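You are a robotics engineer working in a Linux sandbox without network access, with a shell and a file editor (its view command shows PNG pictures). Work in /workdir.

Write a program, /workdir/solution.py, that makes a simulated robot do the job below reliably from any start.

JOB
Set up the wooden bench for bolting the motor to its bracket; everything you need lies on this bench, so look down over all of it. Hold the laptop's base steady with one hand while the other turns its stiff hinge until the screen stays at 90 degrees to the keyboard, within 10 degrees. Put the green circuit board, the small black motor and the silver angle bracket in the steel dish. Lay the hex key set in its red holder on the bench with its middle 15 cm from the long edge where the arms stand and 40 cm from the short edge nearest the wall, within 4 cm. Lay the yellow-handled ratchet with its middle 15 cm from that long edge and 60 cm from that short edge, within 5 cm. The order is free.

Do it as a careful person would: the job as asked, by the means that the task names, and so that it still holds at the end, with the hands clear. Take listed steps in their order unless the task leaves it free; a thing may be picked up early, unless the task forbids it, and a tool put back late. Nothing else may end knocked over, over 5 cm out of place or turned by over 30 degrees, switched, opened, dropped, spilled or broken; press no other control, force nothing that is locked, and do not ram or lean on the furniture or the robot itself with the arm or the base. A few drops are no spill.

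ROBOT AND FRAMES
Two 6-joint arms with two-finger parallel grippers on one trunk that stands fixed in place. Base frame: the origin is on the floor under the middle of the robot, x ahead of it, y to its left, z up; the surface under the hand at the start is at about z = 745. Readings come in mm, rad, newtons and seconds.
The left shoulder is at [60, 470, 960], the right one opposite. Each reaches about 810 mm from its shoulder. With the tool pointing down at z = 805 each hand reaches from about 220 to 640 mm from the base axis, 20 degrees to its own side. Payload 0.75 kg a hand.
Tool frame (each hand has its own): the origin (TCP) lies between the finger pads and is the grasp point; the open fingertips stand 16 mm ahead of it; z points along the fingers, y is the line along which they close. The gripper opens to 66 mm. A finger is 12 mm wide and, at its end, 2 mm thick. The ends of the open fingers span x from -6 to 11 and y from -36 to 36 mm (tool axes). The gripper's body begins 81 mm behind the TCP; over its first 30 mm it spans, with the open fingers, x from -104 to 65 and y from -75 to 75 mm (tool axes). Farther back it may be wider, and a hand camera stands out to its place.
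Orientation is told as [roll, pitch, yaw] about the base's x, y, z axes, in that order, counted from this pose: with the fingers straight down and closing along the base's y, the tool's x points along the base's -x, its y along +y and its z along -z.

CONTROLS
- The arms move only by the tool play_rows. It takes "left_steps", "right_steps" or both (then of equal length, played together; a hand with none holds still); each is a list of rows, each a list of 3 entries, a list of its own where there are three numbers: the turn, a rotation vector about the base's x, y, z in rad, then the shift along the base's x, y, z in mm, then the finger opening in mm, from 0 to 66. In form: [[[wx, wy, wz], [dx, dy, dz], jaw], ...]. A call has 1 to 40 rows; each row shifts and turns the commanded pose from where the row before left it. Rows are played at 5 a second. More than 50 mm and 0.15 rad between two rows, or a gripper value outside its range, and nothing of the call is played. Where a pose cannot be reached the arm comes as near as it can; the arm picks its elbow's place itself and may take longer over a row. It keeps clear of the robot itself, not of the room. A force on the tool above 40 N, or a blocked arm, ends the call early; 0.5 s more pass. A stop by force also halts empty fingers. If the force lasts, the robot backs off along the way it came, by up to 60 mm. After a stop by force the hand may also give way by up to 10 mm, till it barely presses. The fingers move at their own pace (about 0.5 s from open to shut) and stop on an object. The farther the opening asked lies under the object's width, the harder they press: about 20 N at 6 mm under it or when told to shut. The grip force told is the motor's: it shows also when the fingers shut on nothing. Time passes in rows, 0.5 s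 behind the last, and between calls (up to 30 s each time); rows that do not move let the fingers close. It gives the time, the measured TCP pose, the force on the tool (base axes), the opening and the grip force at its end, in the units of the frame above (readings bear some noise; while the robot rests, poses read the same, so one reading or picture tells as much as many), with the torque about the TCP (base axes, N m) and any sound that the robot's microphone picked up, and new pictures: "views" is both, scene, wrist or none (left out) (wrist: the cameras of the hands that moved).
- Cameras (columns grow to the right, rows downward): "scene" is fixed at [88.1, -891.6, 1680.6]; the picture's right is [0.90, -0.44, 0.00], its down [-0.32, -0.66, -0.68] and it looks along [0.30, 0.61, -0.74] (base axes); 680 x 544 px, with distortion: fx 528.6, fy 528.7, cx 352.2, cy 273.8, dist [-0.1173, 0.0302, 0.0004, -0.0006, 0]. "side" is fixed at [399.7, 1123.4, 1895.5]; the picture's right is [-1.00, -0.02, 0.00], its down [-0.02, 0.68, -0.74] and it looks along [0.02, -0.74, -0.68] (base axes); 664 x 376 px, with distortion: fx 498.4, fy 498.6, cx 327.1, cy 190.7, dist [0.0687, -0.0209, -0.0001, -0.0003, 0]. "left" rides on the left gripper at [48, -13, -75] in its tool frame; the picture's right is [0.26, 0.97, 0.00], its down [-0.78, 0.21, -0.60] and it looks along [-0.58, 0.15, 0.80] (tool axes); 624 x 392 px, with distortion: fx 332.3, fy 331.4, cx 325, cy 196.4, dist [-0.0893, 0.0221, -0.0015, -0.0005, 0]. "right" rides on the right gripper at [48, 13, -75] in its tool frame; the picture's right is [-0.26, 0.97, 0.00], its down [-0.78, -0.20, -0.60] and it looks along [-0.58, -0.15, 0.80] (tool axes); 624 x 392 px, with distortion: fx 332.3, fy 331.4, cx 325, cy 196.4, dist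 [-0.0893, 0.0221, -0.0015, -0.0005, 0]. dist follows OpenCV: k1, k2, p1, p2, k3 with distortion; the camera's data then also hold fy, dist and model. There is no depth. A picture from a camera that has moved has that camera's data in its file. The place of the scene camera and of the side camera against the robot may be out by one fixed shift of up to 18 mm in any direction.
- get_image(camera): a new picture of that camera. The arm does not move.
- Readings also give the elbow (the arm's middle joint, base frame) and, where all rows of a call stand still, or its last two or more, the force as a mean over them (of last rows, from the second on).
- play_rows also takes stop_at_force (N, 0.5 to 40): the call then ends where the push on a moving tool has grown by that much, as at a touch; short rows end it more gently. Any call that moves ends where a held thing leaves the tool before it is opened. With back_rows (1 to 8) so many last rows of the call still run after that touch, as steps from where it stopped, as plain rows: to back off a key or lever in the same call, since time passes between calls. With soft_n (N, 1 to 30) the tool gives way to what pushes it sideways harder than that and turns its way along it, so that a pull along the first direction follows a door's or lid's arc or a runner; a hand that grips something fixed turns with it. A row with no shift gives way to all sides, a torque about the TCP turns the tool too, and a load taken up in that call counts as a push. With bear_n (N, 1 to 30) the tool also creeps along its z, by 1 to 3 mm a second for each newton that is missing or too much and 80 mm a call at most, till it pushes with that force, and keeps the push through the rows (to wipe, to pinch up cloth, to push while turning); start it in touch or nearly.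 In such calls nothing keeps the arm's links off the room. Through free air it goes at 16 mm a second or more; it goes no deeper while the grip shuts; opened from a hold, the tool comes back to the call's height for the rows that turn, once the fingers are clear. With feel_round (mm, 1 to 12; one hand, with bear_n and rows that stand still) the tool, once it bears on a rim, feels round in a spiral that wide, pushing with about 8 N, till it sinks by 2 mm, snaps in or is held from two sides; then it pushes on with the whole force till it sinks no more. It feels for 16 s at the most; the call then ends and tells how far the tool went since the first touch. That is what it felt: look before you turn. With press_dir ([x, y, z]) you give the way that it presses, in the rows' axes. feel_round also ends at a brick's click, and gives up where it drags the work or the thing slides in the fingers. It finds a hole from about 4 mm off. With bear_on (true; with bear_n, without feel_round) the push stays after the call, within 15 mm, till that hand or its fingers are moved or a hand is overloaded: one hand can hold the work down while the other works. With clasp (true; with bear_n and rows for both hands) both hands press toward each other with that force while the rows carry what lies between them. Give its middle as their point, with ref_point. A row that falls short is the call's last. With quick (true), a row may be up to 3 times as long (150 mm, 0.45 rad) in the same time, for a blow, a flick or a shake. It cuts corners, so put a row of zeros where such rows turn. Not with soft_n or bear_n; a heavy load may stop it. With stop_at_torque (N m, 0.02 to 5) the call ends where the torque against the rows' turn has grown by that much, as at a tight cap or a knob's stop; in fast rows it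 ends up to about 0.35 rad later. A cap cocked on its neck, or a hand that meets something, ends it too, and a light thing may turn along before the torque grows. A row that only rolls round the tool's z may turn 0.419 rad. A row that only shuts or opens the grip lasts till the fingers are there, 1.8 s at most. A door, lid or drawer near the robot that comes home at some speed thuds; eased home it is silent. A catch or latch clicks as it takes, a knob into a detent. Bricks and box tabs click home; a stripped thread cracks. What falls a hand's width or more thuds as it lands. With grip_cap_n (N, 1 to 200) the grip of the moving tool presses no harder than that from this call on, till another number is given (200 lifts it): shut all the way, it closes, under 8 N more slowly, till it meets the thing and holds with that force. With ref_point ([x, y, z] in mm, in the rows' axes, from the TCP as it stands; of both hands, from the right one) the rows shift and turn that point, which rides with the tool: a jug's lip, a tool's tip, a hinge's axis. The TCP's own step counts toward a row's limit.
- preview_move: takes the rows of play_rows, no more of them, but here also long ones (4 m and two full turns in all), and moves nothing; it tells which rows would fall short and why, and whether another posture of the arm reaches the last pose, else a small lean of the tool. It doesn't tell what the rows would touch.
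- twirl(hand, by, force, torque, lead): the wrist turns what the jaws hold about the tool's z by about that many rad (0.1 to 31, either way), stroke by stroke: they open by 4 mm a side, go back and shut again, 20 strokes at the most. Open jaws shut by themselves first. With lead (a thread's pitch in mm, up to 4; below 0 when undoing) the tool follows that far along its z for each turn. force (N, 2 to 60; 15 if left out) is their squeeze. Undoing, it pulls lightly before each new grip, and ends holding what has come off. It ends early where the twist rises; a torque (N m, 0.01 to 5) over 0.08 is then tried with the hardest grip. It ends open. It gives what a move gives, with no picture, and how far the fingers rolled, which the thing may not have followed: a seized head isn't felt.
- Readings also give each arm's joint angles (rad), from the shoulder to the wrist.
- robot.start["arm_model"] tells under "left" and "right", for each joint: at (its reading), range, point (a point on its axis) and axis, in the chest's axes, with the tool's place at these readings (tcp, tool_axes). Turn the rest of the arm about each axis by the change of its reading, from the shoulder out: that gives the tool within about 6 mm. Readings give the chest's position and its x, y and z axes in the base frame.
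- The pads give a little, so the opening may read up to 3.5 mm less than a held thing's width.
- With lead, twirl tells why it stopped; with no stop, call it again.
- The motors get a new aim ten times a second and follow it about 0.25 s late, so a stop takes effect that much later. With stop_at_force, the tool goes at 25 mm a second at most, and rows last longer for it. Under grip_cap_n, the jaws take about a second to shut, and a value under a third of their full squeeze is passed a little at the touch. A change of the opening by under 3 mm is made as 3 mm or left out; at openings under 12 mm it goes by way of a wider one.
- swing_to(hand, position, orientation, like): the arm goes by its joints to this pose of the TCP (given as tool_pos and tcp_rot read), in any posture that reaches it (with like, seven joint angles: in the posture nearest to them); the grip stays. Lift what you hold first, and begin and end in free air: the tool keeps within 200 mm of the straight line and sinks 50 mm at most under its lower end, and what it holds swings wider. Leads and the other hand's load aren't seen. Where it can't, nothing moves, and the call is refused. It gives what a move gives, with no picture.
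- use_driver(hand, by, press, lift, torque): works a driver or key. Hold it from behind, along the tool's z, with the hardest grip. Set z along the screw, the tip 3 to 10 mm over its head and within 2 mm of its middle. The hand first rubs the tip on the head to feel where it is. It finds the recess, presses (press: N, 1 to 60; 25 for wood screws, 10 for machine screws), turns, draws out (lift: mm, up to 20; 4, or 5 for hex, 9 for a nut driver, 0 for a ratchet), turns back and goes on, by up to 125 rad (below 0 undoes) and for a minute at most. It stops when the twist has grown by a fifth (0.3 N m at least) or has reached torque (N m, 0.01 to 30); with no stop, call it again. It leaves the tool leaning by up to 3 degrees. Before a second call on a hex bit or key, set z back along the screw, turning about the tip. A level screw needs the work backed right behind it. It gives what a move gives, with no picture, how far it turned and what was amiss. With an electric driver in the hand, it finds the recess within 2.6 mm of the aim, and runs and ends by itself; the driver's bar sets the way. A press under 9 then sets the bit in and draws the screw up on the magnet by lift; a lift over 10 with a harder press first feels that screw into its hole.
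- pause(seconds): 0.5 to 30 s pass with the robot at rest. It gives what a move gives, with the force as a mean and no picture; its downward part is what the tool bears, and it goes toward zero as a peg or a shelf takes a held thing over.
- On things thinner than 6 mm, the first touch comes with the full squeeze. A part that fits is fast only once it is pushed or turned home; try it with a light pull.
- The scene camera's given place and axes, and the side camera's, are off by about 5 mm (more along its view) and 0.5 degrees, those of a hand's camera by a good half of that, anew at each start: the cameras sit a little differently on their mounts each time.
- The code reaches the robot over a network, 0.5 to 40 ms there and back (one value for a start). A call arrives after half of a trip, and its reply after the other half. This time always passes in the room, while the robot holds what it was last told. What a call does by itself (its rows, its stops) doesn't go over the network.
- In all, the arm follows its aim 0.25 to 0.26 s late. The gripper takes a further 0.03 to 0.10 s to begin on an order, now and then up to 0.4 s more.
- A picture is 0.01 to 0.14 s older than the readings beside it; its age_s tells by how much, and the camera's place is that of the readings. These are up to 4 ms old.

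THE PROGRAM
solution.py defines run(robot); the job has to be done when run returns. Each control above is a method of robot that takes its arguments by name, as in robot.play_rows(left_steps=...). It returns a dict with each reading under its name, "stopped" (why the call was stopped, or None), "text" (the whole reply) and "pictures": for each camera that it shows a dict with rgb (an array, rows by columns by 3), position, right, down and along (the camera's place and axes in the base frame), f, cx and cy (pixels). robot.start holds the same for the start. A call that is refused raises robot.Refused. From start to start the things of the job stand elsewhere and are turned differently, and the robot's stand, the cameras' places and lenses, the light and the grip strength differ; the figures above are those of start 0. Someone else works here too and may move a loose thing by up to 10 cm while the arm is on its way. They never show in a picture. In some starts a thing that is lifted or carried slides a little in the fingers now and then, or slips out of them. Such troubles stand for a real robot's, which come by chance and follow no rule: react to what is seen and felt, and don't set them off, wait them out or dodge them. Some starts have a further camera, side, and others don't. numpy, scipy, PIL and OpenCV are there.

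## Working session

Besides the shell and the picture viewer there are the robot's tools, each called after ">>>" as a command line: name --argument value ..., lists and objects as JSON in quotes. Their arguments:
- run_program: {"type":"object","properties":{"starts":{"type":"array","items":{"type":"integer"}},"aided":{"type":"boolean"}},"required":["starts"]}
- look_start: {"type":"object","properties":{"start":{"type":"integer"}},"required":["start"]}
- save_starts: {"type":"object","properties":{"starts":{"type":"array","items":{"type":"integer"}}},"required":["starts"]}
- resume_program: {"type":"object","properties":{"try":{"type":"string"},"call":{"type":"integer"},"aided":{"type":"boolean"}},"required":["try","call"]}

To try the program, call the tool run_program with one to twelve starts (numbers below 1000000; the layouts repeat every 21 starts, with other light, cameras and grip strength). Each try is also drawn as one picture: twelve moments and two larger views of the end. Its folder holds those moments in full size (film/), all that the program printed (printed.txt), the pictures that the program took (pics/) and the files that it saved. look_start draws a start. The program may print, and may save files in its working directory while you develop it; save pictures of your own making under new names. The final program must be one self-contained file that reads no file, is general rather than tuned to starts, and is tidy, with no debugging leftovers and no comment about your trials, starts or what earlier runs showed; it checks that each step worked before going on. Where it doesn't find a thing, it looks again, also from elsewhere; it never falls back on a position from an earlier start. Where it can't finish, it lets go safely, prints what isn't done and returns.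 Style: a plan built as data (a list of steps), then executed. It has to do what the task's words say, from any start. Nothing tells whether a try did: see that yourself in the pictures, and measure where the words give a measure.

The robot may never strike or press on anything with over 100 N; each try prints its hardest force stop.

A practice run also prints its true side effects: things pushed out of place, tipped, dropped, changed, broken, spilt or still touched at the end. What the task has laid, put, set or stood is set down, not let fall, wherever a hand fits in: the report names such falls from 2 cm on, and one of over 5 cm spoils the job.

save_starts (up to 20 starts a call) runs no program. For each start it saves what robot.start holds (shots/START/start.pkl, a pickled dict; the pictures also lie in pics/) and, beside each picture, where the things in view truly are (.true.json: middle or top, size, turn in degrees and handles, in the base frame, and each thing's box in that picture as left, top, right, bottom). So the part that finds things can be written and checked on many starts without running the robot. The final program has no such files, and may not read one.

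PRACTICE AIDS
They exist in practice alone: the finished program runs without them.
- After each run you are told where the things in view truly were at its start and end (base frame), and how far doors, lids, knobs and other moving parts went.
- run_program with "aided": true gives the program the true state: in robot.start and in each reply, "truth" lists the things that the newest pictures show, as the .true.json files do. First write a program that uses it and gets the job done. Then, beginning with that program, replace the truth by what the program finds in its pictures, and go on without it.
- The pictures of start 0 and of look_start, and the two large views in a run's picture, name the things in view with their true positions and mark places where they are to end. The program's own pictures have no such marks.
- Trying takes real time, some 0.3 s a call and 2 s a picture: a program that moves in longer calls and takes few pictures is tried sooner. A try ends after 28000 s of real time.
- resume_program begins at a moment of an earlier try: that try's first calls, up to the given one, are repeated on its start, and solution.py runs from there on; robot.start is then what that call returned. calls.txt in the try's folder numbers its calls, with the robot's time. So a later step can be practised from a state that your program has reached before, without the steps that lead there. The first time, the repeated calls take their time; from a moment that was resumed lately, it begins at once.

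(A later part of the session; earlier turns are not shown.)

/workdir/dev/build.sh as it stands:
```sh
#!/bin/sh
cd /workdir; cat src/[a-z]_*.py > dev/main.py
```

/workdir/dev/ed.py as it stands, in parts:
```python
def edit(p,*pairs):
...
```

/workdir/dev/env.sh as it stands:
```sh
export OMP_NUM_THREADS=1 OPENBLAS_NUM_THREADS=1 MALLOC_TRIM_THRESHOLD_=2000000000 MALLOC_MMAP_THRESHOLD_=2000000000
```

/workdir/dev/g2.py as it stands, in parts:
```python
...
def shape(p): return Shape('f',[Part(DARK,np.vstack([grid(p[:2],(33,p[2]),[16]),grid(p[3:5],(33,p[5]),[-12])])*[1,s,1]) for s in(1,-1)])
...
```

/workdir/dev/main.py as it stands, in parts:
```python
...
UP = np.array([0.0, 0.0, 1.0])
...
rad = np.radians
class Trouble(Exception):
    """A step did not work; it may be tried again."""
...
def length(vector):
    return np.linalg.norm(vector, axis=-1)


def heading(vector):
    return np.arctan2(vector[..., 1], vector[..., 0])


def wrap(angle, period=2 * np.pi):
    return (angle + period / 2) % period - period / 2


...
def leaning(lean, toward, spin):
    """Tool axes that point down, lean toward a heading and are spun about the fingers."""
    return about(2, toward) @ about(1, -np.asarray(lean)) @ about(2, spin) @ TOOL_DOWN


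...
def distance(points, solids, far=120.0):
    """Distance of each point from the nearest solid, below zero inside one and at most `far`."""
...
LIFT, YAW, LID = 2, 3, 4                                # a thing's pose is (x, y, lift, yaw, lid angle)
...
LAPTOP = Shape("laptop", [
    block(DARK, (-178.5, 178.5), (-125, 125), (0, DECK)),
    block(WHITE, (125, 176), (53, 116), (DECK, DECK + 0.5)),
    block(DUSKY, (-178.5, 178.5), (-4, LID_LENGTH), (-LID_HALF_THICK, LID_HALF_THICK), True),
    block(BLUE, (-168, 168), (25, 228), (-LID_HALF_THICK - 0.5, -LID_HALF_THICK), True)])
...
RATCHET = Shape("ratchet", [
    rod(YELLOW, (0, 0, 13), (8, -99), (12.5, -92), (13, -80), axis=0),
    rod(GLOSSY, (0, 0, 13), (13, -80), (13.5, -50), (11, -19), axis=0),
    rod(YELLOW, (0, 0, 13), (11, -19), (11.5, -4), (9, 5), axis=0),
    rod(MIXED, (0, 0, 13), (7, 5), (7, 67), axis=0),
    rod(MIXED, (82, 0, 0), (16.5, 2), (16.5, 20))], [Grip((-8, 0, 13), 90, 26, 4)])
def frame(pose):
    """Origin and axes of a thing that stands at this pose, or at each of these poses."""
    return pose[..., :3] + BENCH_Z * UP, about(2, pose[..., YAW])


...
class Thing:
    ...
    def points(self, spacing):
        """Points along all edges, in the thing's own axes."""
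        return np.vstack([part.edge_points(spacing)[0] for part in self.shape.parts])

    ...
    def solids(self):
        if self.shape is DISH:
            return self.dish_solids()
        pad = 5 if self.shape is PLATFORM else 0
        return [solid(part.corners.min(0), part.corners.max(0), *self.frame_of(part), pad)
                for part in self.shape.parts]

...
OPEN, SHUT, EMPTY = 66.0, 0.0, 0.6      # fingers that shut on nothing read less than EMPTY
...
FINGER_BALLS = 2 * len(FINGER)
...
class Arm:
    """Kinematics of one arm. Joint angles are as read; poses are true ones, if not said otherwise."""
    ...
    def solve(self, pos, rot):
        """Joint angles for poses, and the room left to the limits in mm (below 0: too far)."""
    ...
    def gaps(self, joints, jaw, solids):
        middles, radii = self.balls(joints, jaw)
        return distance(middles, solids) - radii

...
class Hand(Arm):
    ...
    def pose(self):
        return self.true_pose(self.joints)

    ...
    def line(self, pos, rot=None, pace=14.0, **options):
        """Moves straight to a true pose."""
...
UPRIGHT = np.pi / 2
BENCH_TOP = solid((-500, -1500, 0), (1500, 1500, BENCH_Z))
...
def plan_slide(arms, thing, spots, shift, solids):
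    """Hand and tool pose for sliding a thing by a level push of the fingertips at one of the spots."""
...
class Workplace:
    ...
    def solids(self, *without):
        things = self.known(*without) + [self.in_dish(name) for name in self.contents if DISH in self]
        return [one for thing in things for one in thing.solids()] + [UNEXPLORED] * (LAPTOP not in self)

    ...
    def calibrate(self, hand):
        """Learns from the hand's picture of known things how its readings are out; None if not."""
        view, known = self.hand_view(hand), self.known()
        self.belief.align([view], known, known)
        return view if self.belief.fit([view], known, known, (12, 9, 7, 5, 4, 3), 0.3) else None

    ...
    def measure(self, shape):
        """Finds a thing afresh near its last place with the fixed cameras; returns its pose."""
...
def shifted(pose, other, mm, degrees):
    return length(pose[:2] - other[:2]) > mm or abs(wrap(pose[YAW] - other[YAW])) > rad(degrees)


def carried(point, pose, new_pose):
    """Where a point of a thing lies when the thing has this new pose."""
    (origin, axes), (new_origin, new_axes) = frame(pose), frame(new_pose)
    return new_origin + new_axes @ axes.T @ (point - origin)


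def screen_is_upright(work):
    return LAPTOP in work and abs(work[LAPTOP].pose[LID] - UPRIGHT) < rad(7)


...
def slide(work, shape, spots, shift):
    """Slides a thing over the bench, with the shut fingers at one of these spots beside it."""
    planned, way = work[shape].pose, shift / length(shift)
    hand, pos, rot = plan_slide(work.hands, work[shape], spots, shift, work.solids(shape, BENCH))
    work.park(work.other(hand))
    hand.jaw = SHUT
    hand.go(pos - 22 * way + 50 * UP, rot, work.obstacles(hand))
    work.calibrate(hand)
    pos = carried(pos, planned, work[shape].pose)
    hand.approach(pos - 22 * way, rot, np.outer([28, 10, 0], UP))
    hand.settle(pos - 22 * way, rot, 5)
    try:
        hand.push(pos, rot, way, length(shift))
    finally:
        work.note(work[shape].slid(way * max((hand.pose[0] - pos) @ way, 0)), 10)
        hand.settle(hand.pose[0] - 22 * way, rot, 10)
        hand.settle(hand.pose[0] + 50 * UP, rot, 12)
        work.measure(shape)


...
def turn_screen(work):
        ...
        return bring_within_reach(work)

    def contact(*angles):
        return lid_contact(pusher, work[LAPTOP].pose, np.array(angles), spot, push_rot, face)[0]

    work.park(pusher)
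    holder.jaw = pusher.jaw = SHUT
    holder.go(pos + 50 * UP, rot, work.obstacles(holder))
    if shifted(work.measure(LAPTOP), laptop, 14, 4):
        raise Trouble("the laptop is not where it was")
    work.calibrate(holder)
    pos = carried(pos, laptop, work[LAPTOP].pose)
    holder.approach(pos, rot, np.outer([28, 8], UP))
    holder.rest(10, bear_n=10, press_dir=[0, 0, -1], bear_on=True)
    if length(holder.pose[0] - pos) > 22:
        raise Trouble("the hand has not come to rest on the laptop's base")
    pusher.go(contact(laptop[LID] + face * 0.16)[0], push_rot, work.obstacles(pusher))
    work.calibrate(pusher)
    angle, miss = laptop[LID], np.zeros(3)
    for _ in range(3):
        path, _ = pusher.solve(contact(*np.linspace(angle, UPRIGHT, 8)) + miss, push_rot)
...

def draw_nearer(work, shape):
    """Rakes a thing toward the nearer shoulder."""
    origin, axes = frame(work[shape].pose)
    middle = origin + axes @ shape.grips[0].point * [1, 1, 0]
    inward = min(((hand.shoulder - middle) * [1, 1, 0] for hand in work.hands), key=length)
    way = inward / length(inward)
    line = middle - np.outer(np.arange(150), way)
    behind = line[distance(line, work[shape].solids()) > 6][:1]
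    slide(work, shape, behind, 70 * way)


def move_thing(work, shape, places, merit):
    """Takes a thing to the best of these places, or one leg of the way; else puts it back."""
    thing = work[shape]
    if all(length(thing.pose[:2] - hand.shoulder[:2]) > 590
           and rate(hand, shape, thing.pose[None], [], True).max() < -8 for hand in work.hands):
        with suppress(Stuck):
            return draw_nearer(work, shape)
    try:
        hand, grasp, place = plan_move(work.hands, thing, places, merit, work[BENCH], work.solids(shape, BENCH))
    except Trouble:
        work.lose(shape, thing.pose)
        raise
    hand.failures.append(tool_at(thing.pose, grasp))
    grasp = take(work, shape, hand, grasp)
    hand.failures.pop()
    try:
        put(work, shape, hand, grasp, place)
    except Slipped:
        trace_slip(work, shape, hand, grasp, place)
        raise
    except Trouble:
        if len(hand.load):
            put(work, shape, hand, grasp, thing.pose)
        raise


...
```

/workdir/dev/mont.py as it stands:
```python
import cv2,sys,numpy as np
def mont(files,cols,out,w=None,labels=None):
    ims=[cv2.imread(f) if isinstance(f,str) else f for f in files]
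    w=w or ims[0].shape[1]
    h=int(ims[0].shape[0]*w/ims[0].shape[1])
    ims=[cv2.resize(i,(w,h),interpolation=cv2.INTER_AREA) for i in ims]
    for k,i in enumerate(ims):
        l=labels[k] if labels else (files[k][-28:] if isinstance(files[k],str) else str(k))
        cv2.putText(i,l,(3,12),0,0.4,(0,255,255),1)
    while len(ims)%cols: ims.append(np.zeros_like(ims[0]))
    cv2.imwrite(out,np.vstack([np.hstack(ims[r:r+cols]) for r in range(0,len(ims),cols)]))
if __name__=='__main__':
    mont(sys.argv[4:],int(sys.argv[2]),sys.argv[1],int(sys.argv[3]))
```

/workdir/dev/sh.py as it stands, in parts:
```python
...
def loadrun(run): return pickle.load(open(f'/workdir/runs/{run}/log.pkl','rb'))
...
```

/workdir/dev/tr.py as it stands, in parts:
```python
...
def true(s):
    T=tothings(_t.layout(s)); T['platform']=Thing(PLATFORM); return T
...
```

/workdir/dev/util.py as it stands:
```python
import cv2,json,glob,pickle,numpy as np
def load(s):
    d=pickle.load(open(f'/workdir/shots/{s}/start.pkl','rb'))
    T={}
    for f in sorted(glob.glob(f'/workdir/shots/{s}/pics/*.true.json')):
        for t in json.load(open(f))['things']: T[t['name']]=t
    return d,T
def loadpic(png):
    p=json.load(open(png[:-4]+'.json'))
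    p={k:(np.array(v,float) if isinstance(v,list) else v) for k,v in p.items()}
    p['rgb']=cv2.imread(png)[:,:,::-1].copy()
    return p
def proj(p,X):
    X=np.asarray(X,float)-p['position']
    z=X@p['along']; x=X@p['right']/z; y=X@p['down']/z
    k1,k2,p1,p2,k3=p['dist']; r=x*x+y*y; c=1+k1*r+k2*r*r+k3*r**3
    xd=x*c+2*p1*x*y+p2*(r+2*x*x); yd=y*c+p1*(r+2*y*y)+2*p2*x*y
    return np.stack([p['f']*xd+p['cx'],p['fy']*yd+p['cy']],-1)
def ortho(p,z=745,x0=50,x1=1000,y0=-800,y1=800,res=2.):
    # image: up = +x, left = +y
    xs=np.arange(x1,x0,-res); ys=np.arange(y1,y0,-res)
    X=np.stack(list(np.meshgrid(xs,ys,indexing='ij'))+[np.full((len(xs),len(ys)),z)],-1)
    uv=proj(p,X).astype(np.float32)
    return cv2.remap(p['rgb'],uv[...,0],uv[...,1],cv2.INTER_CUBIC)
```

```bash
cd /workdir && grep -B8 -A10 slipped runs/025_start236/log.txt | cut -c1-160; echo; grep -B8 -A10 slipped runs/025_start238/log.txt | cut -c1-160; echo;  grep -B8 -A14 "motor in the dish: what" runs/018_start79/log.txt | cut -c1-160; cat dev/dry.py; cat dev/ed.py
```

```text
[27 133s]   inspect l boa:1,-2,1° m 1.76 s 0.86 J[ 0.4  0.1 -0.6 -1.   0.6 -2.2] B[-1. -1. -2.]
[29 138s]   inspect l boa:1,-2,0° m 1.75 s 0.73 J[ 0.4  0.1 -0.6 -1.   0.7 -2.1] B[-1. -1. -1.]
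[34 148s]  took w 28.8 off [-2.6  0.8 -0.7]
[35 154s]    STOP stopped in row 7 (left hand): the held thing left the tool; the commanded pose is now the measured one
[36 155s]   let go left [477. 302. 860.] 12.0
[41 166s]   calibrate l 0.74 J[ 0.4 -0.1 -0.3 -1.2  0.5 -2.2] B[-0. -2. -2.] [ 0.6  0.  -2.2] ben:0,0,0° lap:1,-2,1°,lid93/90
[44 176s]   calibrate r 0.60 J[ 1.7 -0.4  0.8 -3.9 -1.4 -2.4] B[-1.  1. -3.] [ 3.5 -0.6  1.1] ben:0,-1,0° lap:1,-2,1°,lid93/90
[44 176s] loose 3 boa:-0,-0,-0°
[44 176s] !! put the circuit board in the dish: what the left hand held has slipped
[44 176s] move circuit board left final lean 0 roll 0 [516. 371.   4.] 195
[47 190s]   inspect l boa:1,-0,-0° m 1.64 s 0.85 J[ 0.3 -0.3  0.  -1.1  0.5 -2.3] B[ 1. -2. -1.]
[49 193s]   inspect l boa:1,-0,-0° m 1.72 s 0.84 J[ 0.3 -0.3  0.  -1.1  0.6 -2.3] B[ 1. -2.  0.]
[54 202s]  took w 28.8 off [-0.1  2.9 -1.4]
[56 211s]   inspect l dis:-2,-2,0° m 0.99 s 0.37 J[ 0.2 -0.1  0.  -1.1  0.6 -2.3] B[ 0. -2. -0.]
[64 224s]   inspect l dis:-6,2,0° m 1.40 s 0.65 J[ 0.1 -0.1  0.3 -1.1  0.7 -2.2] B[-1. -1. -1.]
[64 224s]  put ([523.0, 368.0, 760.0], -165.0, 4, [749.0, 771.0])
[64 224s] move motor left final lean 27 roll 0 [508. 411.   4.] 465
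[66 233s]   inspect l mot:-0,-2,-2° m 1.71 s 0.67 J[ 0.2 -0.   0.  -1.2  0.4 -2.3] B[-2. -4.  0.]
[68 236s]   inspect l mot:-0,-2,-1° m 1.74 s 0.67 J[ 0.2  0.   0.1 -1.2  0.4 -2.3] B[-2. -4.  0.]

[24 114s] move circuit board left final lean 14 roll 0 [531. 201.   4.] 510
[26 132s]   inspect l boa:-3,3,-1° m 1.62 s 0.79 J[ 1.2 -1.   1.2 -1.8 -2.2 -1.4] B[-6.  1. -1.]
[28 137s]   inspect l boa:-4,4,1° m 1.06 s 0.67 J[ 1.2 -1.1  1.2 -1.8 -2.2 -1.4] B[-6.  1. -1.]
[28 137s] !! put the circuit board in the dish: the circuit board lies otherwise than planned
[28 137s] move circuit board left final lean 18 roll -12 [558. 222.   4.] 105
[30 148s]   inspect l boa:-4,2,1° m 1.74 s 0.73 J[ 1.1 -0.8  1.  -1.6 -2.1 -1.4] B[-6.  0. -2.]
[32 151s]   inspect l boa:-4,2,1° m 1.75 s 0.81 J[ 1.  -0.8  0.9 -1.5 -2.1 -1.3] B[-7.  0. -2.]
[37 161s]    STOP stopped in row 7 (left hand): the held thing left the tool; the commanded pose is now the measured one
[37 161s] !! put the circuit board in the dish: what the left hand held has slipped
[38 162s]   let go left [333. -80. 806.] 12.0
[43 173s]   calibrate l 0.66 J[ 1.  -0.6  0.6 -1.6 -2.2 -1.3] B[-5. -0. -1.] [ 0.   0.6 -2.2] ben:-2,-0,0° lap:2,2,0°,lid90/90
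[46 182s]   calibrate r 0.67 J[-0.9 -0.1  0.1  2.8 -0.2 -1.4] B[ 2. -1. -0.] [ 3.5  3.5 -7.7] ben:-2,0,0° lap:2,2,0°,lid90/90
[46 182s] loose 3 boa:-0,2,-1°
[46 182s] move circuit board left final lean 12 roll 12 [544. 202.   4.] 15
[49 196s]   inspect l boa:-2,1,-0° m 1.68 s 0.83 J[ 0.9 -0.7  0.7 -1.5 -2.1 -1.3] B[-5.  1.  0.]
[51 199s]   inspect l boa:-2,1,-0° m 1.63 s 0.82 J[ 1.  -0.6  0.7 -1.5 -2.  -1.3] B[-6.  1.  0.]
[56 209s]  took w 29.8 off [-0.8  2.1 -0.9]
[58 219s]   inspect l dis:-1,2,0° m 1.06 s 0.75 J[ 0.9 -0.2  0.5 -1.5 -2.1 -1.2] B[-5.  3. -0.]
[66 232s]   inspect l dis:-2,2,0° m 1.45 s 0.40 J[ 0.9 -0.2  0.7 -1.5 -2.1 -1.2] B[-6.  3. -1.]

[36 142s]   inspect l boa:-2,-2,0° m 1.49 s 0.82 J[ 0.5 -0.1  0.2 -2.9  1.4  1.2] B[ 2. -4.  0.]
[41 151s]  took w 28.8 off [-2.4  0.8 -1.7]
[43 155s]   inspect l dis:-1,-2,0° m 0.63 s 0.38 J[ 0.7 -0.1  0.1 -2.8  1.5  1.4] B[ 4. -3. -2.]
[52 169s]   inspect l dis:1,-5,0° m 1.13 s 0.43 J[ 0.8 -0.2  0.1 -2.7  1.3  1.4] B[ 3. -4. -3.]
[52 169s]  put ([440.0, 335.0, 760.0], -1.0, 2, [749.0, 770.0])
[52 169s] move motor right relay lean 0 roll 0 [365. -25.   0.] 90
[55 179s]   inspect r mot:-0,1,-3° m 1.16 s 0.59 J[ 2.7  0.2  0.2 -6.3 -0.2  1.2] B[ 3.  6. -2.]
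[57 182s]   inspect r mot:-0,1,-2° m 1.24 s 0.60 J[ 2.6  0.3  0.3 -6.3 -0.2  1.1] B[ 3.  6. -2.]
[62 191s] !! put the motor in the dish: what the right hand held has slipped out
[67 198s]   calibrate l 0.57 J[ 0.9 -0.   0.  -2.7  1.6  1.3] B[ 5. -4. -3.] [-2.9 -1.2  1.1] ben:-0,0,0° lap:-1,-3,0°,lid89/88
[70 204s]   calibrate r 0.48 J[ 2.7  0.2  0.2 -6.2 -0.5  1. ] B[ 3.  4. -2.] [ 0.6  0.6 -2.2] ben:-0,-0,0° lap:-1,-2,0°,lid89/88
[70 204s] loose 4 motor:none
[73 213s]   calibrate l 0.70 J[ 0.9 -0.3  0.4 -2.7  1.5  1.2] B[ 5. -4. -2.] [-2.9 -1.2  1.1] ben:-1,-1,0° lap:-0,-2,0°,lid89/88
[76 222s]   calibrate r 0.51 J[ 2.4 -0.3  0.7 -6.6 -0.9  0.9] B[-1.  6. -3.] [ 0.6  0.6 -2.2] ben:-1,-1,0° lap:-1,-2,0°,lid89/88
[76 222s] loose 6 motor:none
[79 233s]   calibrate l 0.73 J[ 0.8 -0.5  0.6 -2.7  1.5  1.3] B[ 5. -4. -2.] [-2.9 -1.2  1.1] ben:-1,-2,0° lap:-0,-2,0°,lid89/88
[82 243s]   calibrate r 0.40 J[ 2.3 -0.2  0.6 -6.7 -0.9  0.6] B[-1.  6. -3.] [ 0.6  0.6 -2.2] ben:-1,-2,0° lap:-1,-2,0°,lid89/88
[82 243s] loose 8 motor:none
[82 243s] !! put the motor in the dish: the motor is not to be seen
[87 255s]   calibrate l 0.57 J[ 0.8 -0.4  0.7 -2.7  1.5  1.3] B[ 5. -5. -2.] [-2.9 -1.2  1.1] ben:-1,-2,0° lap:-0,-1,0°,lid89/88
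[90 261s]   calibrate r 0.48 J[ 2.4 -0.1  0.4 -6.6 -1.   0.6] B[-3.  7. -2.] [ 0.6  0.6 -2.2] ben:-1,-2,0° lap:-0,-1,0°,lid89/88
[90 261s] loose 4 motor:none
[93 271s]   calibrate l 0.71 J[ 0.8 -0.4  0.7 -2.8  1.6  1.3] B[ 5. -5. -1.] [-2.9 -1.2  1.1] ben:-1,-2,0° lap:-0,-1,0°,lid89/88
"""dry.py [-p] layouts... : kinematic dry run, the truth standing in for the pictures"""
from tr import *
import main,time
LOG=[]
class Robot:
    class Refused(Exception): pass
    def __init__(s,T):
        s.T=T; s.A={k:Arm(k) for k in('left','right')}; s.q={k:PARKED.copy() for k in s.A}; s.w={k:66. for k in s.A}; s.held={}; s.rows=0; s.start=s.read(); s.paths=[]
    def read(s):
        d={'stopped':None}
        for k,a in s.A.items():
            p,R,_=a.forward(s.q[k]); d.update({f'{k}_tool_pos':p,f'{k}_tcp_rot':Rotation.from_matrix(R@TOOL_DOWN).as_euler('xyz'),f'{k}_joint angles':np.insert(s.q[k],2,0),f'{k}_grip_width':s.w[k]})
        return d
    def play_rows(s,**k):
        side='left' if 'left_steps' in k else 'right'; a=s.A[side]; p,R,_=a.forward(s.q[side]); P=[p]; rows=k[side+'_steps']; s.rows+=len(rows)
        for w,d,jaw in rows:
            assert length(np.array(d))<=50 and length(np.array(w))<=0.15
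            p=p+d; R=turn(w)@R; P.append(p)
        if 'bear_n' in k: p=p-8*UP
        s.q[side]=a.solve(p,R)[0]; moved=length(P[-1]-P[0])>0
        if side in s.held:
            t,lp,lR=s.held[side]; o=p+R@lp; t.pose[:3]=o-BENCH_Z*UP; t.pose[YAW]=heading((R@lR)[:,0])
            if length(np.diff(P,axis=0)).sum()>70: s.paths.append((t,np.array(P)))
            if jaw>0: del s.held[side]; t.pose[LIFT]=0 if length(t.pose[:2]-s.T['dish'].pose[:2])>60 else t.pose[LIFT]; s.w[side]=jaw
        else:
            s.w[side]=jaw
            if jaw==0 and not moved and 'bear_n' not in k:
                for t in s.T.values():
                    o,ax=frame(t.pose)
                    if t.shape.grips and length(o+ax@t.shape.grips[0].point-p)<25: s.held[side]=(t,(o-p)@R,R.T@ax); s.w[side]=t.shape.grips[0].width
        return s.read()
main.JOINT_PLAY=JOINT_PLAY*0
class W(Workplace):
    def hand_view(s,*a): return None
    def survey(s,n=3):
        s.park()
        for k,t in s.robot.T.items():
            if t.shape not in s: s.note(Thing(t.shape,t.pose))
    def calibrate(s,h): return 1
    def inspect(s,h,shape): s[shape].pose=next(t for t in s.robot.T.values() if t.shape is shape).pose.copy()
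    def measure(s,shape):
        if getattr(s.robot,'pushed',0): s.robot.T['laptop'].pose[LID]=UPRIGHT
        s.inspect(0,shape); return s[shape].pose
main.Workplace=W; main.recognise=lambda v,e,*a:(1,e)
tr0=Hand.trace
def trace(h,c,pace,pressing=False,**o):
    if pressing and pace==8: h.robot.pushed=1
    p=h.pose[0]; tr0(h,c,pace,pressing,**o)
Hand.trace=trace
ps=main.plan_slide
def plan_slide(arms,thing,spots,shift,so):
    m=ps(arms,thing,spots,shift,so); t=next(t for t in arms[0].robot.T.values() if t.shape is thing.shape); t.pose[:2]+=shift[:2]
    LOG.append(f'slid {thing.shape.name} {m[0].side} {length(shift):.0f} lean {np.degrees(np.arccos(-m[2][2,2])):.0f} {m[2][:,2].round(2)}'); return m
main.plan_slide=plan_slide
pm=main.plan_move
def plan_move(*a):
    m=pm(*a); LOG.append(f"{a[1].shape.name.split()[-1][:3]}:{m[0].side[0].upper()}{np.degrees(np.arccos(-m[1].rot[2,2])):.0f}"); return m
main.plan_move=plan_move
main.print=lambda s:(LOG[-1:]==['['+s.split(': ')[-1]+']'] or LOG.append('['+s.split(': ')[-1]+']'))
def perturb(T,rng):
    for _ in range(200):
        k=rng.choice(['board','motor','bracket','keys','ratchet','dish']); t=T[k]; old=t.pose.copy(); a=rng.uniform(0,7)
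        t.pose[:2]+=rng.uniform(50,100)*np.array([np.cos(a),np.sin(a)]); t.pose[YAW]+=rng.normal(0,.3)
        so=[x for n,u in T.items() if n not in(k,'bench') for x in u.solids()]
        if room_for(t.shape,t.pose[None],T['bench'],so,20)[0]>-12: return k
        t.pose=old
def dry(s):
    T=true(s); LOG.clear(); t0=time.process_time()
    if s>=21: LOG.append('moved '+perturb(T,np.random.default_rng(s)))
    R=Robot(T); main.run(R)
    hz=[]
    for t,P in R.paths:
        P=np.vstack([np.linspace(a,b,4) for a,b in zip(P,P[1:])]); ds=length(np.diff(P,axis=0)); q=P[1:]*[1,1,0]+775*UP
        hz.append((P[:,2].max()-745,ds.sum(),(ds*(distance(q,[base_solid(T['laptop'].pose)]+T['platform'].solids())<20)).sum()))
    hz=np.array(hz).reshape(-1,3)
    print(s,*LOG,'| z',hz[:,0].round().astype(int),f'len {hz[:,1].sum():.0f} over {hz[:,2].sum():.0f} rows {R.rows} cpu {time.process_time()-t0:.0f}',flush=True)
    return R
if __name__=='__main__':
    for s in map(int,sys.argv[1:]): dry(s)
def edit(p,*pairs):
    p='/workdir/src/'+p+'.py'; s=open(p).read()
    for a,b in pairs:
        if isinstance(a,tuple):
            i=s.index(a[0]); j=s.index(a[1],i) if a[1] else len(s); s=s[:i]+b+s[j:]
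        else:
            assert a in s,a; s=s.replace(a,b)
    open(p,'w').write(s)
```

```bash
cd /workdir && cat runs/018_start79/printed.txt | head; grep -n "truly" runs/018_start79/* 2>/dev/null | head -3; cd dev && . ./env.sh && python - <<'E'
from sh import *
L,C,st=loadrun('018_start79')
for e in L:
    if 55<=e['n']<=72: print(e['n'],e['call'],e['truth'].get('motor'))
E
cat tr.py truth.py | head -120
```

```text
[62 191s] !! put the motor in the dish: what the right hand held has slipped out
[82 243s] !! put the motor in the dish: the motor is not to be seen
[102 301s] !! put the motor in the dish: the motor is not to be seen
[122 357s] !! put the motor in the dish: the motor is not to be seen
[142 411s] !! put the motor in the dish: the motor is not to be seen
[162 467s] !! put the motor in the dish: the motor is not to be seen
[182 525s] !! put the motor in the dish: the motor is not to be seen
[202 578s] !! put the motor in the dish: the motor is not to be seen
[272 748s] !! lay the hex key set at its place: what the left hand held has slipped out
[375 996s] !! put the motor in the dish: the motor is not to be seen
55 inspect [ 286.  -231.     0.     0.2    0. ]
57 inspect [ 286.  -231.     0.     0.2    0. ]
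65 fixed_views [  68.  -263.     0.     1.5    0. ]
67 calibrate [  68.  -263.     0.     1.5    0. ]
70 calibrate [ 117.  -265.     0.     1.5    0. ]
import sys; sys.path.insert(0,'/workdir/dev')
from main import *
import truth as _t, pickle, glob
from util import load, loadpic
cv2.setNumThreads(1)
from mont import mont
np.set_printoptions(precision=1,suppress=True,linewidth=200,threshold=60)
SH={'board':BOARD,'motor':MOTOR,'bracket':BRACKET,'keys':HEX_KEYS,'ratchet':RATCHET,'dish':DISH,'laptop':LAPTOP,'bench':BENCH}
def tothings(P):
    return {k:Thing(SH[k],[p[0],p[1],0,p[2]+(np.pi/2 if k=='bench' else 0),p[3] if len(p)>3 else 0]) for k,p in P.items()}
def true(s):
    T=tothings(_t.layout(s)); T['platform']=Thing(PLATFORM); return T
def which(robot):
    T=_t.poses(robot.start['truth'])
    return min(range(21),key=lambda s:sum(length(_t.layout(s)[k][:2]-T[k][:2]) for k in T if k in _t.layout(s)))
def draw(v,things,k=1,blind=True):
    im=cv2.resize(v.picture['rgb'][:,:,::-1],None,fx=k,fy=k,interpolation=cv2.INTER_CUBIC)
    if blind:
        c=cv2.findContours(cv2.resize(v.blind,None,fx=k,fy=k,interpolation=0),cv2.RETR_LIST,cv2.CHAIN_APPROX_SIMPLE)[0]; cv2.drawContours(im,c,-1,(255,128,0),1)
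    for o in outlines([v],things,things):
        for u,h in zip(o.pixels,o.hits()): cv2.circle(im,(int((u[0]+.5)*k),int((u[1]+.5)*k)),1 if k>1 else 0,(255,255,0) if h>.3 else (255,0,255),-1)
    return im
def truth_of(l):
    T=true(l['layout'])
    for k,t in tothings(_t.poses(l['truth'])).items():
        if k!='laptop' or t.pose[4]: T[k]=t
    return T
def mkview(l,fault=None):
    A={s:Arm(s) for s in('left','right')}; c=l['cam']
    if c in A:
        if fault is not None: A[c].fault=fault
        p=l['read'][c][0]; v=View(l['pic'],p,A[c].plane(p),A[c].fault)
    else: v=View(l['pic'])
    for s,a in A.items(): v.cover(*a.balls(l['joints'][s],l['width'][s]))
    return v
import numpy as np, sys; sys.path.insert(0,'/workdir/dev')
from util import load
NAMES={'board':'driver board','motor':'stepper motor','bracket':'angle bracket','keys':'hex key set','ratchet':'ratchet','dish':'steel parts dish','laptop':'laptop','bench':'packing bench'}
def poses(T):
    if isinstance(T,list): T={t['name']:t for t in T}
    o={}
    for k,n in NAMES.items():
        if n in T:
            t=T[n]; c=t.get('centre') or t['top']; o[k]=np.array([c[0],c[1],np.radians(t['yaw'])])
    if 'laptop' in o and 'laptop lid' in T: o['laptop']=np.r_[o['laptop'],np.radians(T['laptop lid']['now'])]
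    return o
_L={}
def layout(s):
    s%=21
    if s not in _L:
        o={}
        for k in range(s,120,21): o.update(poses(load(k)[1]))
        o.setdefault('bench',np.array([475.,-125,-np.pi/2]))
        _L[s]=o
    return dict(_L[s])
SIZE={'board':(70,50,18),'motor':(35,35,58),'bracket':(50,40,30),'keys':(105,36,28),'ratchet':(199,34,32),'dish':(135,135,43)}
```

View /workdir/runs/018_start79/film.png

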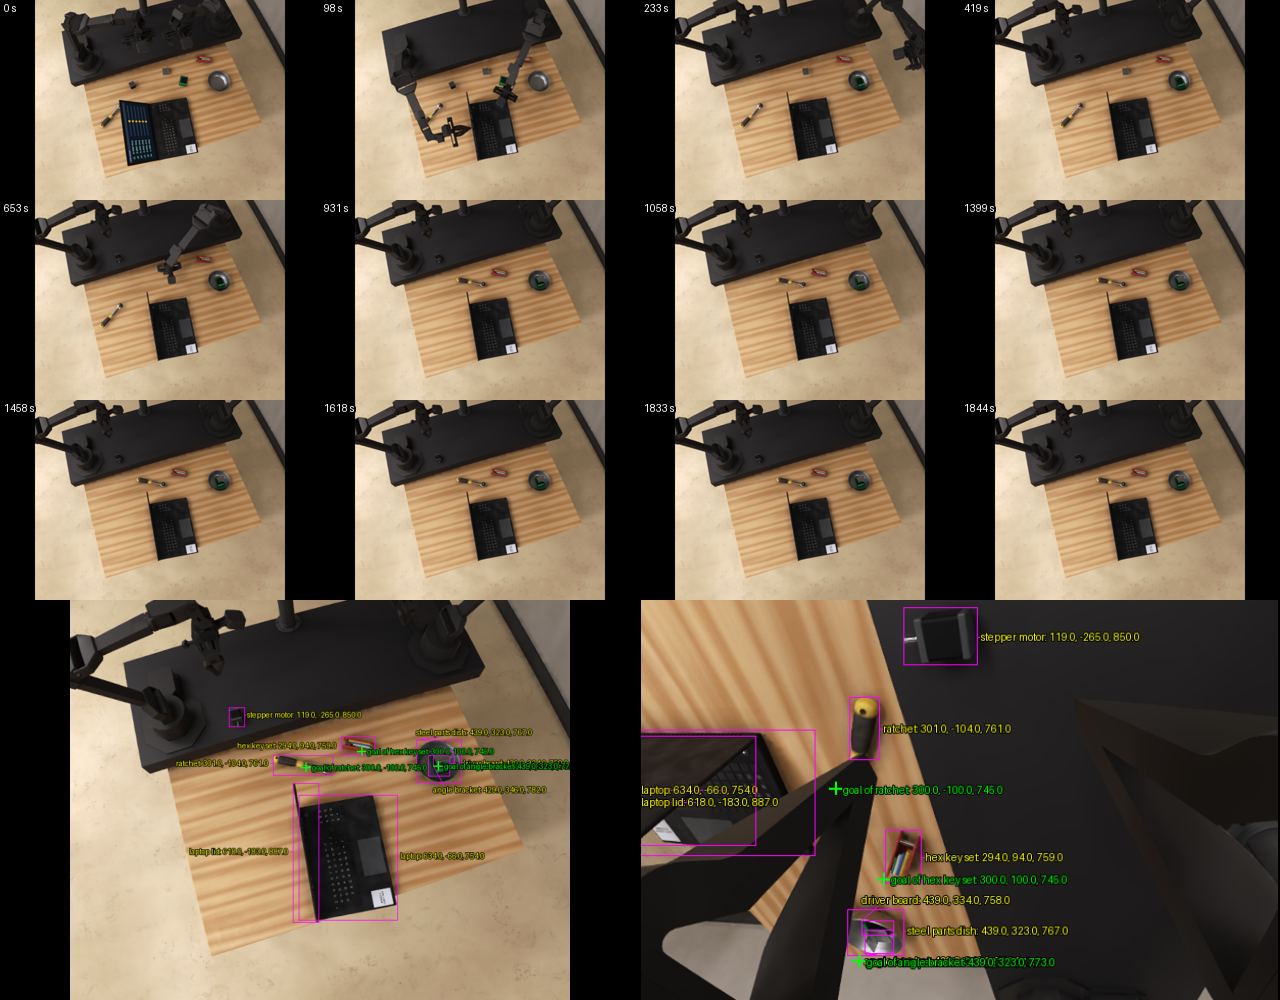

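```bash
cd /workdir/dev && . ./env.sh && python - <<'E'
from ed import edit
edit('h_skills',
('''def screen_is_upright(work):''','''def confirm(work, hand, shape, planned, point):
    """Checks that a thing still lies as planned; returns where this point of it is now."""
    if shifted(work.measure(shape), planned, 14, 4):
        raise Trouble(f"the {shape.name} is not where it was")
    work.calibrate(hand)
    (origin, axes), (new_origin, new_axes) = frame(planned), frame(work[shape].pose)
    return new_origin + new_axes @ axes.T @ (point - origin)


def screen_is_upright(work):'''),
(('def carried(','def confirm('),''),
('''    work.calibrate(hand)
    pos = carried(pos, planned, work[shape].pose)
''','''    pos = confirm(work, hand, shape, planned, pos)
'''),
('''    if shifted(work.measure(LAPTOP), laptop, 14, 4):
        raise Trouble("the laptop is not where it was")
    work.calibrate(holder)
    pos = carried(pos, laptop, work[LAPTOP].pose)
''','''    pos = confirm(work, holder, LAPTOP, laptop, pos)
'''),
(('def draw_nearer(','def move_thing('),'''def draw_nearer(work, shape):
    """Rakes a thing toward the nearer shoulder, by its middle or else by an end."""
    origin, axes = frame(work[shape].pose)
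    middle = origin + axes @ shape.grips[0].point * [1, 1, 0]
    inward = min(((hand.shoulder - middle) * [1, 1, 0] for hand in work.hands), key=length)
    way, half = inward / length(inward), work[shape].points(25)[:, 0].max()
    lines = [middle + share * half * axes[:, 0] - np.outer(np.arange(250), way)
             for share in (0, 0.4, -0.4, 0.8, -0.8)]
    behind = [line[distance(line, work[shape].solids()) < 6][-1] for line in lines]
    slide(work, shape, np.array(behind), 70 * way)


'''))
E
cd .. && sh dev/build.sh && cd dev && cat > j8.py <<'E'
from tr import *
import main
T=true(17); T['laptop'].pose[LID]=UPRIGHT
arms=[Arm('left'),Arm('right')]
class Wk:
    hands=arms
    def __getitem__(s,sh): return next(t for t in T.values() if t.shape is sh)
def slide(work,shape,spots,shift):
    so=[x for k,t in T.items() if k not in('bench',) and t.shape is not shape for x in t.solids()]
    print('spots',[round(length(s[:2]-arms[1].shoulder[:2])) for s in spots],end=' ')
    try:
        h,p,R=plan_slide(arms,work[shape],spots,shift,so); print(h.side,p,np.degrees(np.arccos(-R[2,2])).round())
    except Stuck as e: print(e)
main.slide=slide
for p in [(629,-133,-45),(698,-71,-83),(698,-71,-45),(698,-71,-10),(680,-90,-83),(670,-100,-45),(715,-133,-45),(720,-100,-60),(660,-50,-30)]:
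    T['ratchet'].pose[:]=[p[0],p[1],0,rad(p[2]),0]; print(p,end=' '); main.draw_nearer(Wk(),RATCHET)
E
python j8.py
```

```text
(629, -133, -45) Traceback (most recent call last):
  File "/workdir/dev/j8.py", line 16, in <module>
    T['ratchet'].pose[:]=[p[0],p[1],0,rad(p[2]),0]; print(p,end=' '); main.draw_nearer(Wk(),RATCHET)
                                                                      ~~~~~~~~~~~~~~~~^^^^^^^^^^^^^^
  File "/workdir/dev/main.py", line 1744, in draw_nearer
    behind = [line[distance(line, work[shape].solids()) < 6][-1] for line in lines]
              ~~~~~~~~~~~~~~~~~~~~~~~~~~~~~~~~~~~~~~~~~~~~~~^^^^
IndexError: index -1 is out of bounds for axis 0 with size 0
```

```bash
cd /workdir/dev && . ./env.sh && python - <<'E'
from ed import edit
edit('h_skills',
('''    behind = [line[distance(line, work[shape].solids()) < 6][-1] for line in lines]
''','''    behind = [line[np.flatnonzero(distance(line + 9 * UP, work[shape].solids()) < 6).max(initial=0)]
              for line in lines]
'''))
E
cd .. && sh dev/build.sh && cd dev && python j8.py
```

```text
(629, -133, -45) spots [677, 683, 671, 705, 664] right [ 651.3 -150.   763.5] 44.0
(698, -71, -83) spots [777, 754, 795, 747, 814] no way to reach the side of the ratchet
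(698, -71, -45) spots [768, 773, 762, 794, 757] no way to reach the side of the ratchet
(698, -71, -10) spots [770, 795, 746, 839, 718] no way to reach the side of the ratchet
(680, -90, -83) spots [752, 729, 769, 723, 787] no way to reach the side of the ratchet
(670, -100, -45) spots [729, 735, 724, 756, 717] no way to reach the side of the ratchet
(715, -133, -45) spots [752, 760, 744, 784, 735] no way to reach the side of the ratchet
(720, -100, -60) spots [774, 771, 776, 783, 779] no way to reach the side of the ratchet
(660, -50, -30) spots [748, 760, 735, 789, 721] no way to reach the side of the ratchet
```

```bash
cd /workdir/dev && . ./env.sh && cat > j9.py <<'E'
from tr import *
T=true(17); T['laptop'].pose[LID]=UPRIGHT
arm=Arm('right'); th=T['ratchet']; th.pose[:]=[698,-71,0,rad(-83),0]
o,ax=frame(th.pose); way=(arm.shoulder-o)*[1,1,0]; way/=length(way)
for t in (0,40,82):
  for back in (19,30):
    tip=o+t*ax[:,0]-back*way+7*UP
    for lean in (44,50,55,60,65):
      best=None
      for spin in range(-180,180,45):
       for toward in range(-60,61,20):
        rot=leaning(rad(lean),heading(tip-arm.shoulder)+rad(toward),rad(spin)); pos=tip-16*rot[:,2]
        j,s=arm.solve(pos+np.array([50*UP,0*UP]),rot[None])
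        g=arm.gaps(j,SHUT,th.solids()); b=arm.gaps(j[1],SHUT,[BENCH_TOP])
        r=(s.min(),g[1,:FINGER_BALLS].min(),g[1,FINGER_BALLS:].min(),b[FINGER_BALLS:].min(),b[:FINGER_BALLS].min(),spin,toward)
        m=min(r[0],r[1]+5,r[3]+10)
        if best is None or m>best[0]: best=(m,r)
      print(t,back,lean,np.round(best[1]))
E
python j9.py
```

```text
0 19 44 [ -40.   -5.   57.   10.    8. -180.  -20.]
0 19 50 [ -44.  -10.   48.   -6.    7. -180.  -20.]
0 19 55 [ -29.  -14.   21.  -20.    5. -180.    0.]
0 19 60 [ -22.  -13.   25.  -22.    4. -135.    0.]
0 19 65 [ -42.  -12.   34.  -46.    4. -180.  -20.]
0 30 44 [ -40.  -10.   39.   10.    8. -180.    0.]
0 30 50 [ -44.   -9.   49.   -5.    9. -180.  -20.]
0 30 55 [ -48.  -13.   42.  -18.    8. -180.  -20.]
0 30 60 [ -41.  -17.   12.  -33.    5. -180.    0.]
0 30 65 [ -34.  -15.   15.  -34.    2. -135.    0.]
40 19 44 [ -40.   -7.   49.    9.    7. -180.  -20.]
40 19 50 [ -16.   -9.   39.    3.    5. -135.    0.]
40 19 55 [ -10.   -8.   36.   -9.    4. -135.    0.]
40 19 60 [ -21.   -9.   43.  -22.    4. -135.  -20.]
40 19 65 [-21. -12.  15. -29.   1. -90.  20.]
40 30 44 [ -40.   -8.   50.   10.    8. -180.  -20.]
40 30 50 [ -37.   -8.   27.   -8.    6. -180.    0.]
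40 30 55 [ -21.  -10.   30.   -9.    4. -135.    0.]
40 30 60 [ -17.  -11.   27.  -22.    4. -135.    0.]
40 30 65 [ -33.  -11.   35.  -34.    2. -135.  -20.]
82 19 44 [ -10.  -11.   41.   17.    5. -135.    0.]
82 19 50 [ -1. -11.  36.   1.   5. -90.   0.]
82 19 55 [  -9.  -12.   39.   -9.    4. -135.  -20.]
82 19 60 [ -8. -12.  38.  -6.   0. -45. -20.]
82 19 65 [ -9. -13.  32. -15.   0. -45.  20.]
82 30 44 [ -29.   -8.   35.   17.    5. -135.    0.]
82 30 50 [ -11.  -10.   32.    3.    5. -135.    0.]
82 30 55 [ -7.  -9.  27.  -9.   5. -90.   0.]
82 30 60 [ -17.  -15.   23.  -22.    4. -135.   20.]
82 30 65 [-17. -14.  23. -15.   0. -45.  20.]
```

```bash
cd /workdir/dev && . ./env.sh && python - <<'E'
from ed import edit
edit('h_skills',
(('def draw_nearer(','def move_thing('),'''def draw_nearer(work, shape):
    """Rakes a thing toward the nearer shoulder."""
    origin, axes = frame(work[shape].pose)
    middle = origin + axes @ shape.grips[0].point * [1, 1, 0]
    inward = min(((hand.shoulder - middle) * [1, 1, 0] for hand in work.hands), key=length)
    way = inward / length(inward)
    line = middle - np.outer(np.arange(150), way)
    behind = line[distance(line, work[shape].solids()) > 6][:1]
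    slide(work, shape, behind, 70 * way)


'''))
E
cd .. && sh dev/build.sh && cd dev && python - <<'E'
from tr import *
for s in range(21):
    T=true(s); o,ax=frame(T['bench'].pose); b=T['bench'].pose
    r=f"{s:2d} bench {b[0]:.0f},{b[1]:.0f},{np.degrees(b[3]):.0f} |"
    for k in ('laptop','dish','board','motor','bracket','keys','ratchet'):
        p=(frame(T[k].pose)[0]-o)@ax
        r+=f" {k[:3]} {p[0]:4.0f},{p[1]:4.0f},{np.degrees(wrap(T[k].pose[3]-b[3])):4.0f} |"
    print(r)
E
```

```text
 0 bench 525,-75,0 | lap  146, -71, -78 | dis   10, 296, -14 | boa -160, 118,-126 | mot -108, -70,  14 | bra  -55,   0,  93 | key -274, 167,  -9 | rat -115,-377, 154 |
 1 bench 525,-125,0 | lap  146,   5,-124 | dis   41, 342,-175 | boa -158, 163,-120 | mot -249,-197,-157 | bra -262,  26,-153 | key -163, 427,  55 | rat -169,-292,  74 |
 2 bench 575,-225,0 | lap  140,  21, -94 | dis  -22, 378, 111 | boa -218,  43,  80 | mot -125, -96, 113 | bra  -70, -29,  92 | key -232, 265, -52 | rat -250,-246, 165 |
 3 bench 525,-125,0 | lap  170, -47,  -8 | dis -134, 360,-157 | boa -123, 166,-158 | mot  -66,-142,  68 | bra  -75,  34, -25 | key -251, 168,-154 | rat  -50,-407, -70 |
 4 bench 525,-75,0 | lap  144, -38,  -8 | dis   23, 328, 147 | boa -155, 156, -39 | mot -150,-189,-124 | bra -135, -88,  70 | key -295, 349, -74 | rat -134,-338,  38 |
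 5 bench 525,25,0 | lap  140, 103, -10 | dis  -12, 364, -92 | boa -141, 261, -28 | mot -103,  11, -77 | bra -144, -55, 102 | key -265, 200,  54 | rat  -24,-378, 103 |
 6 bench 525,-75,0 | lap   81, -65, -90 | dis  -44, 354,   2 | boa -237,  82,  90 | mot -194,  -7,-132 | bra -167,  86,   2 | key -260, 305, 175 | rat -131,-250,  65 |
 7 bench 525,-125,0 | lap  105,  -5, -90 | dis   13, 342,-126 | boa -273,  73,  36 | mot -161,-144,  93 | bra -132, -54, 128 | key -235, 272,-101 | rat  -90,-261, 151 |
 8 bench 525,-175,0 | lap  177, -59, -93 | dis  -95, 372, -10 | boa -107, 148,  92 | mot  -46,-170,  59 | bra -171, -51,  48 | key -236, 285, 111 | rat -226,-247, -56 |
 9 bench 475,75,0 | lap  172,  28,  -8 | dis  -14, 353, 164 | boa -182, 214, -25 | mot -205,-184, -16 | bra -250,  11, 166 | key -189, 355, -97 | rat   13,-348,   3 |
10 bench 475,-125,0 | lap  131,  33,-174 | dis  -14, 303, -89 | boa -252, 114,-136 | mot -250, -98, -35 | bra -115,  44,-163 | key -221, 339, -17 | rat -194,-231, -36 |
11 bench 475,-125,0 | lap  137,-120, -87 | dis  -57, 405,-170 | boa -165,  95, -83 | mot  -90, -49,-113 | bra  -80,  41,-139 | key -158, 249,-109 | rat -169,-277, -30 |
12 bench 475,-25,0 | lap  193, -86,  -4 | dis    9, 169,-123 | boa -178,  65,  -2 | mot -261, -56,  -6 | bra  -76, -76,-116 | key -162, 206, 111 | rat -218,-350,-109 |
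13 bench 525,-75,0 | lap  145, -48,-180 | dis  -28, 408,  29 | boa -145,  30, -33 | mot -100,-179,-109 | bra -154, -85,  53 | key -229, 383, -52 | rat -119,-314, 172 |
14 bench 475,-75,0 | lap  172, -75, 164 | dis   -9, 356,  49 | boa -101,  53, -23 | mot -113,-206, 150 | bra -198,   9,-110 | key -234, 429,  70 | rat -127,-422,  82 |
15 bench 525,-175,0 | lap  162, -46, -91 | dis   67, 288,  -5 | boa  -35,  52, -77 | mot -182,  -9, -77 | bra -150, 157,  22 | key -297, 202, -76 | rat -119,-339,  38 |
16 bench 475,-25,0 | lap  159, -41,  -8 | dis  -34, 345,  70 | boa -119, 130, -30 | mot -189,-206,   8 | bra -223,  36, -10 | key -223, 318,-114 | rat  -37,-389, 121 |
17 bench 566,177,45 | lap  137,  31,-175 | dis  -17, 318,-165 | boa -106, 140, -16 | mot -233, -48,-138 | bra -104,   9, -51 | key -286, 183, 141 | rat -175,-264, -90 |
18 bench 475,-125,0 | lap  171, -35, -82 | dis  -32, 396,-123 | boa -107, 110,  27 | mot -162,  24,  20 | bra  -93,  22, -53 | key -186, 302, -91 | rat -155,-193,   5 |
19 bench 525,-125,0 | lap  105,  -5, -90 | dis  -89, 300,  72 | boa -270, 110,-142 | mot -237,-105, -68 | bra  -70, 127,   9 | key -278, 314, 111 | rat -185,-295, -98 |
20 bench 475,-125,0 | lap  193,  11, -72 | dis  -20, 343, 115 | boa -130, 165, -51 | mot -252, -36, -87 | bra -166, -49, 141 | key -181, 432,  -5 | rat  -85,-304,  33 |
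```

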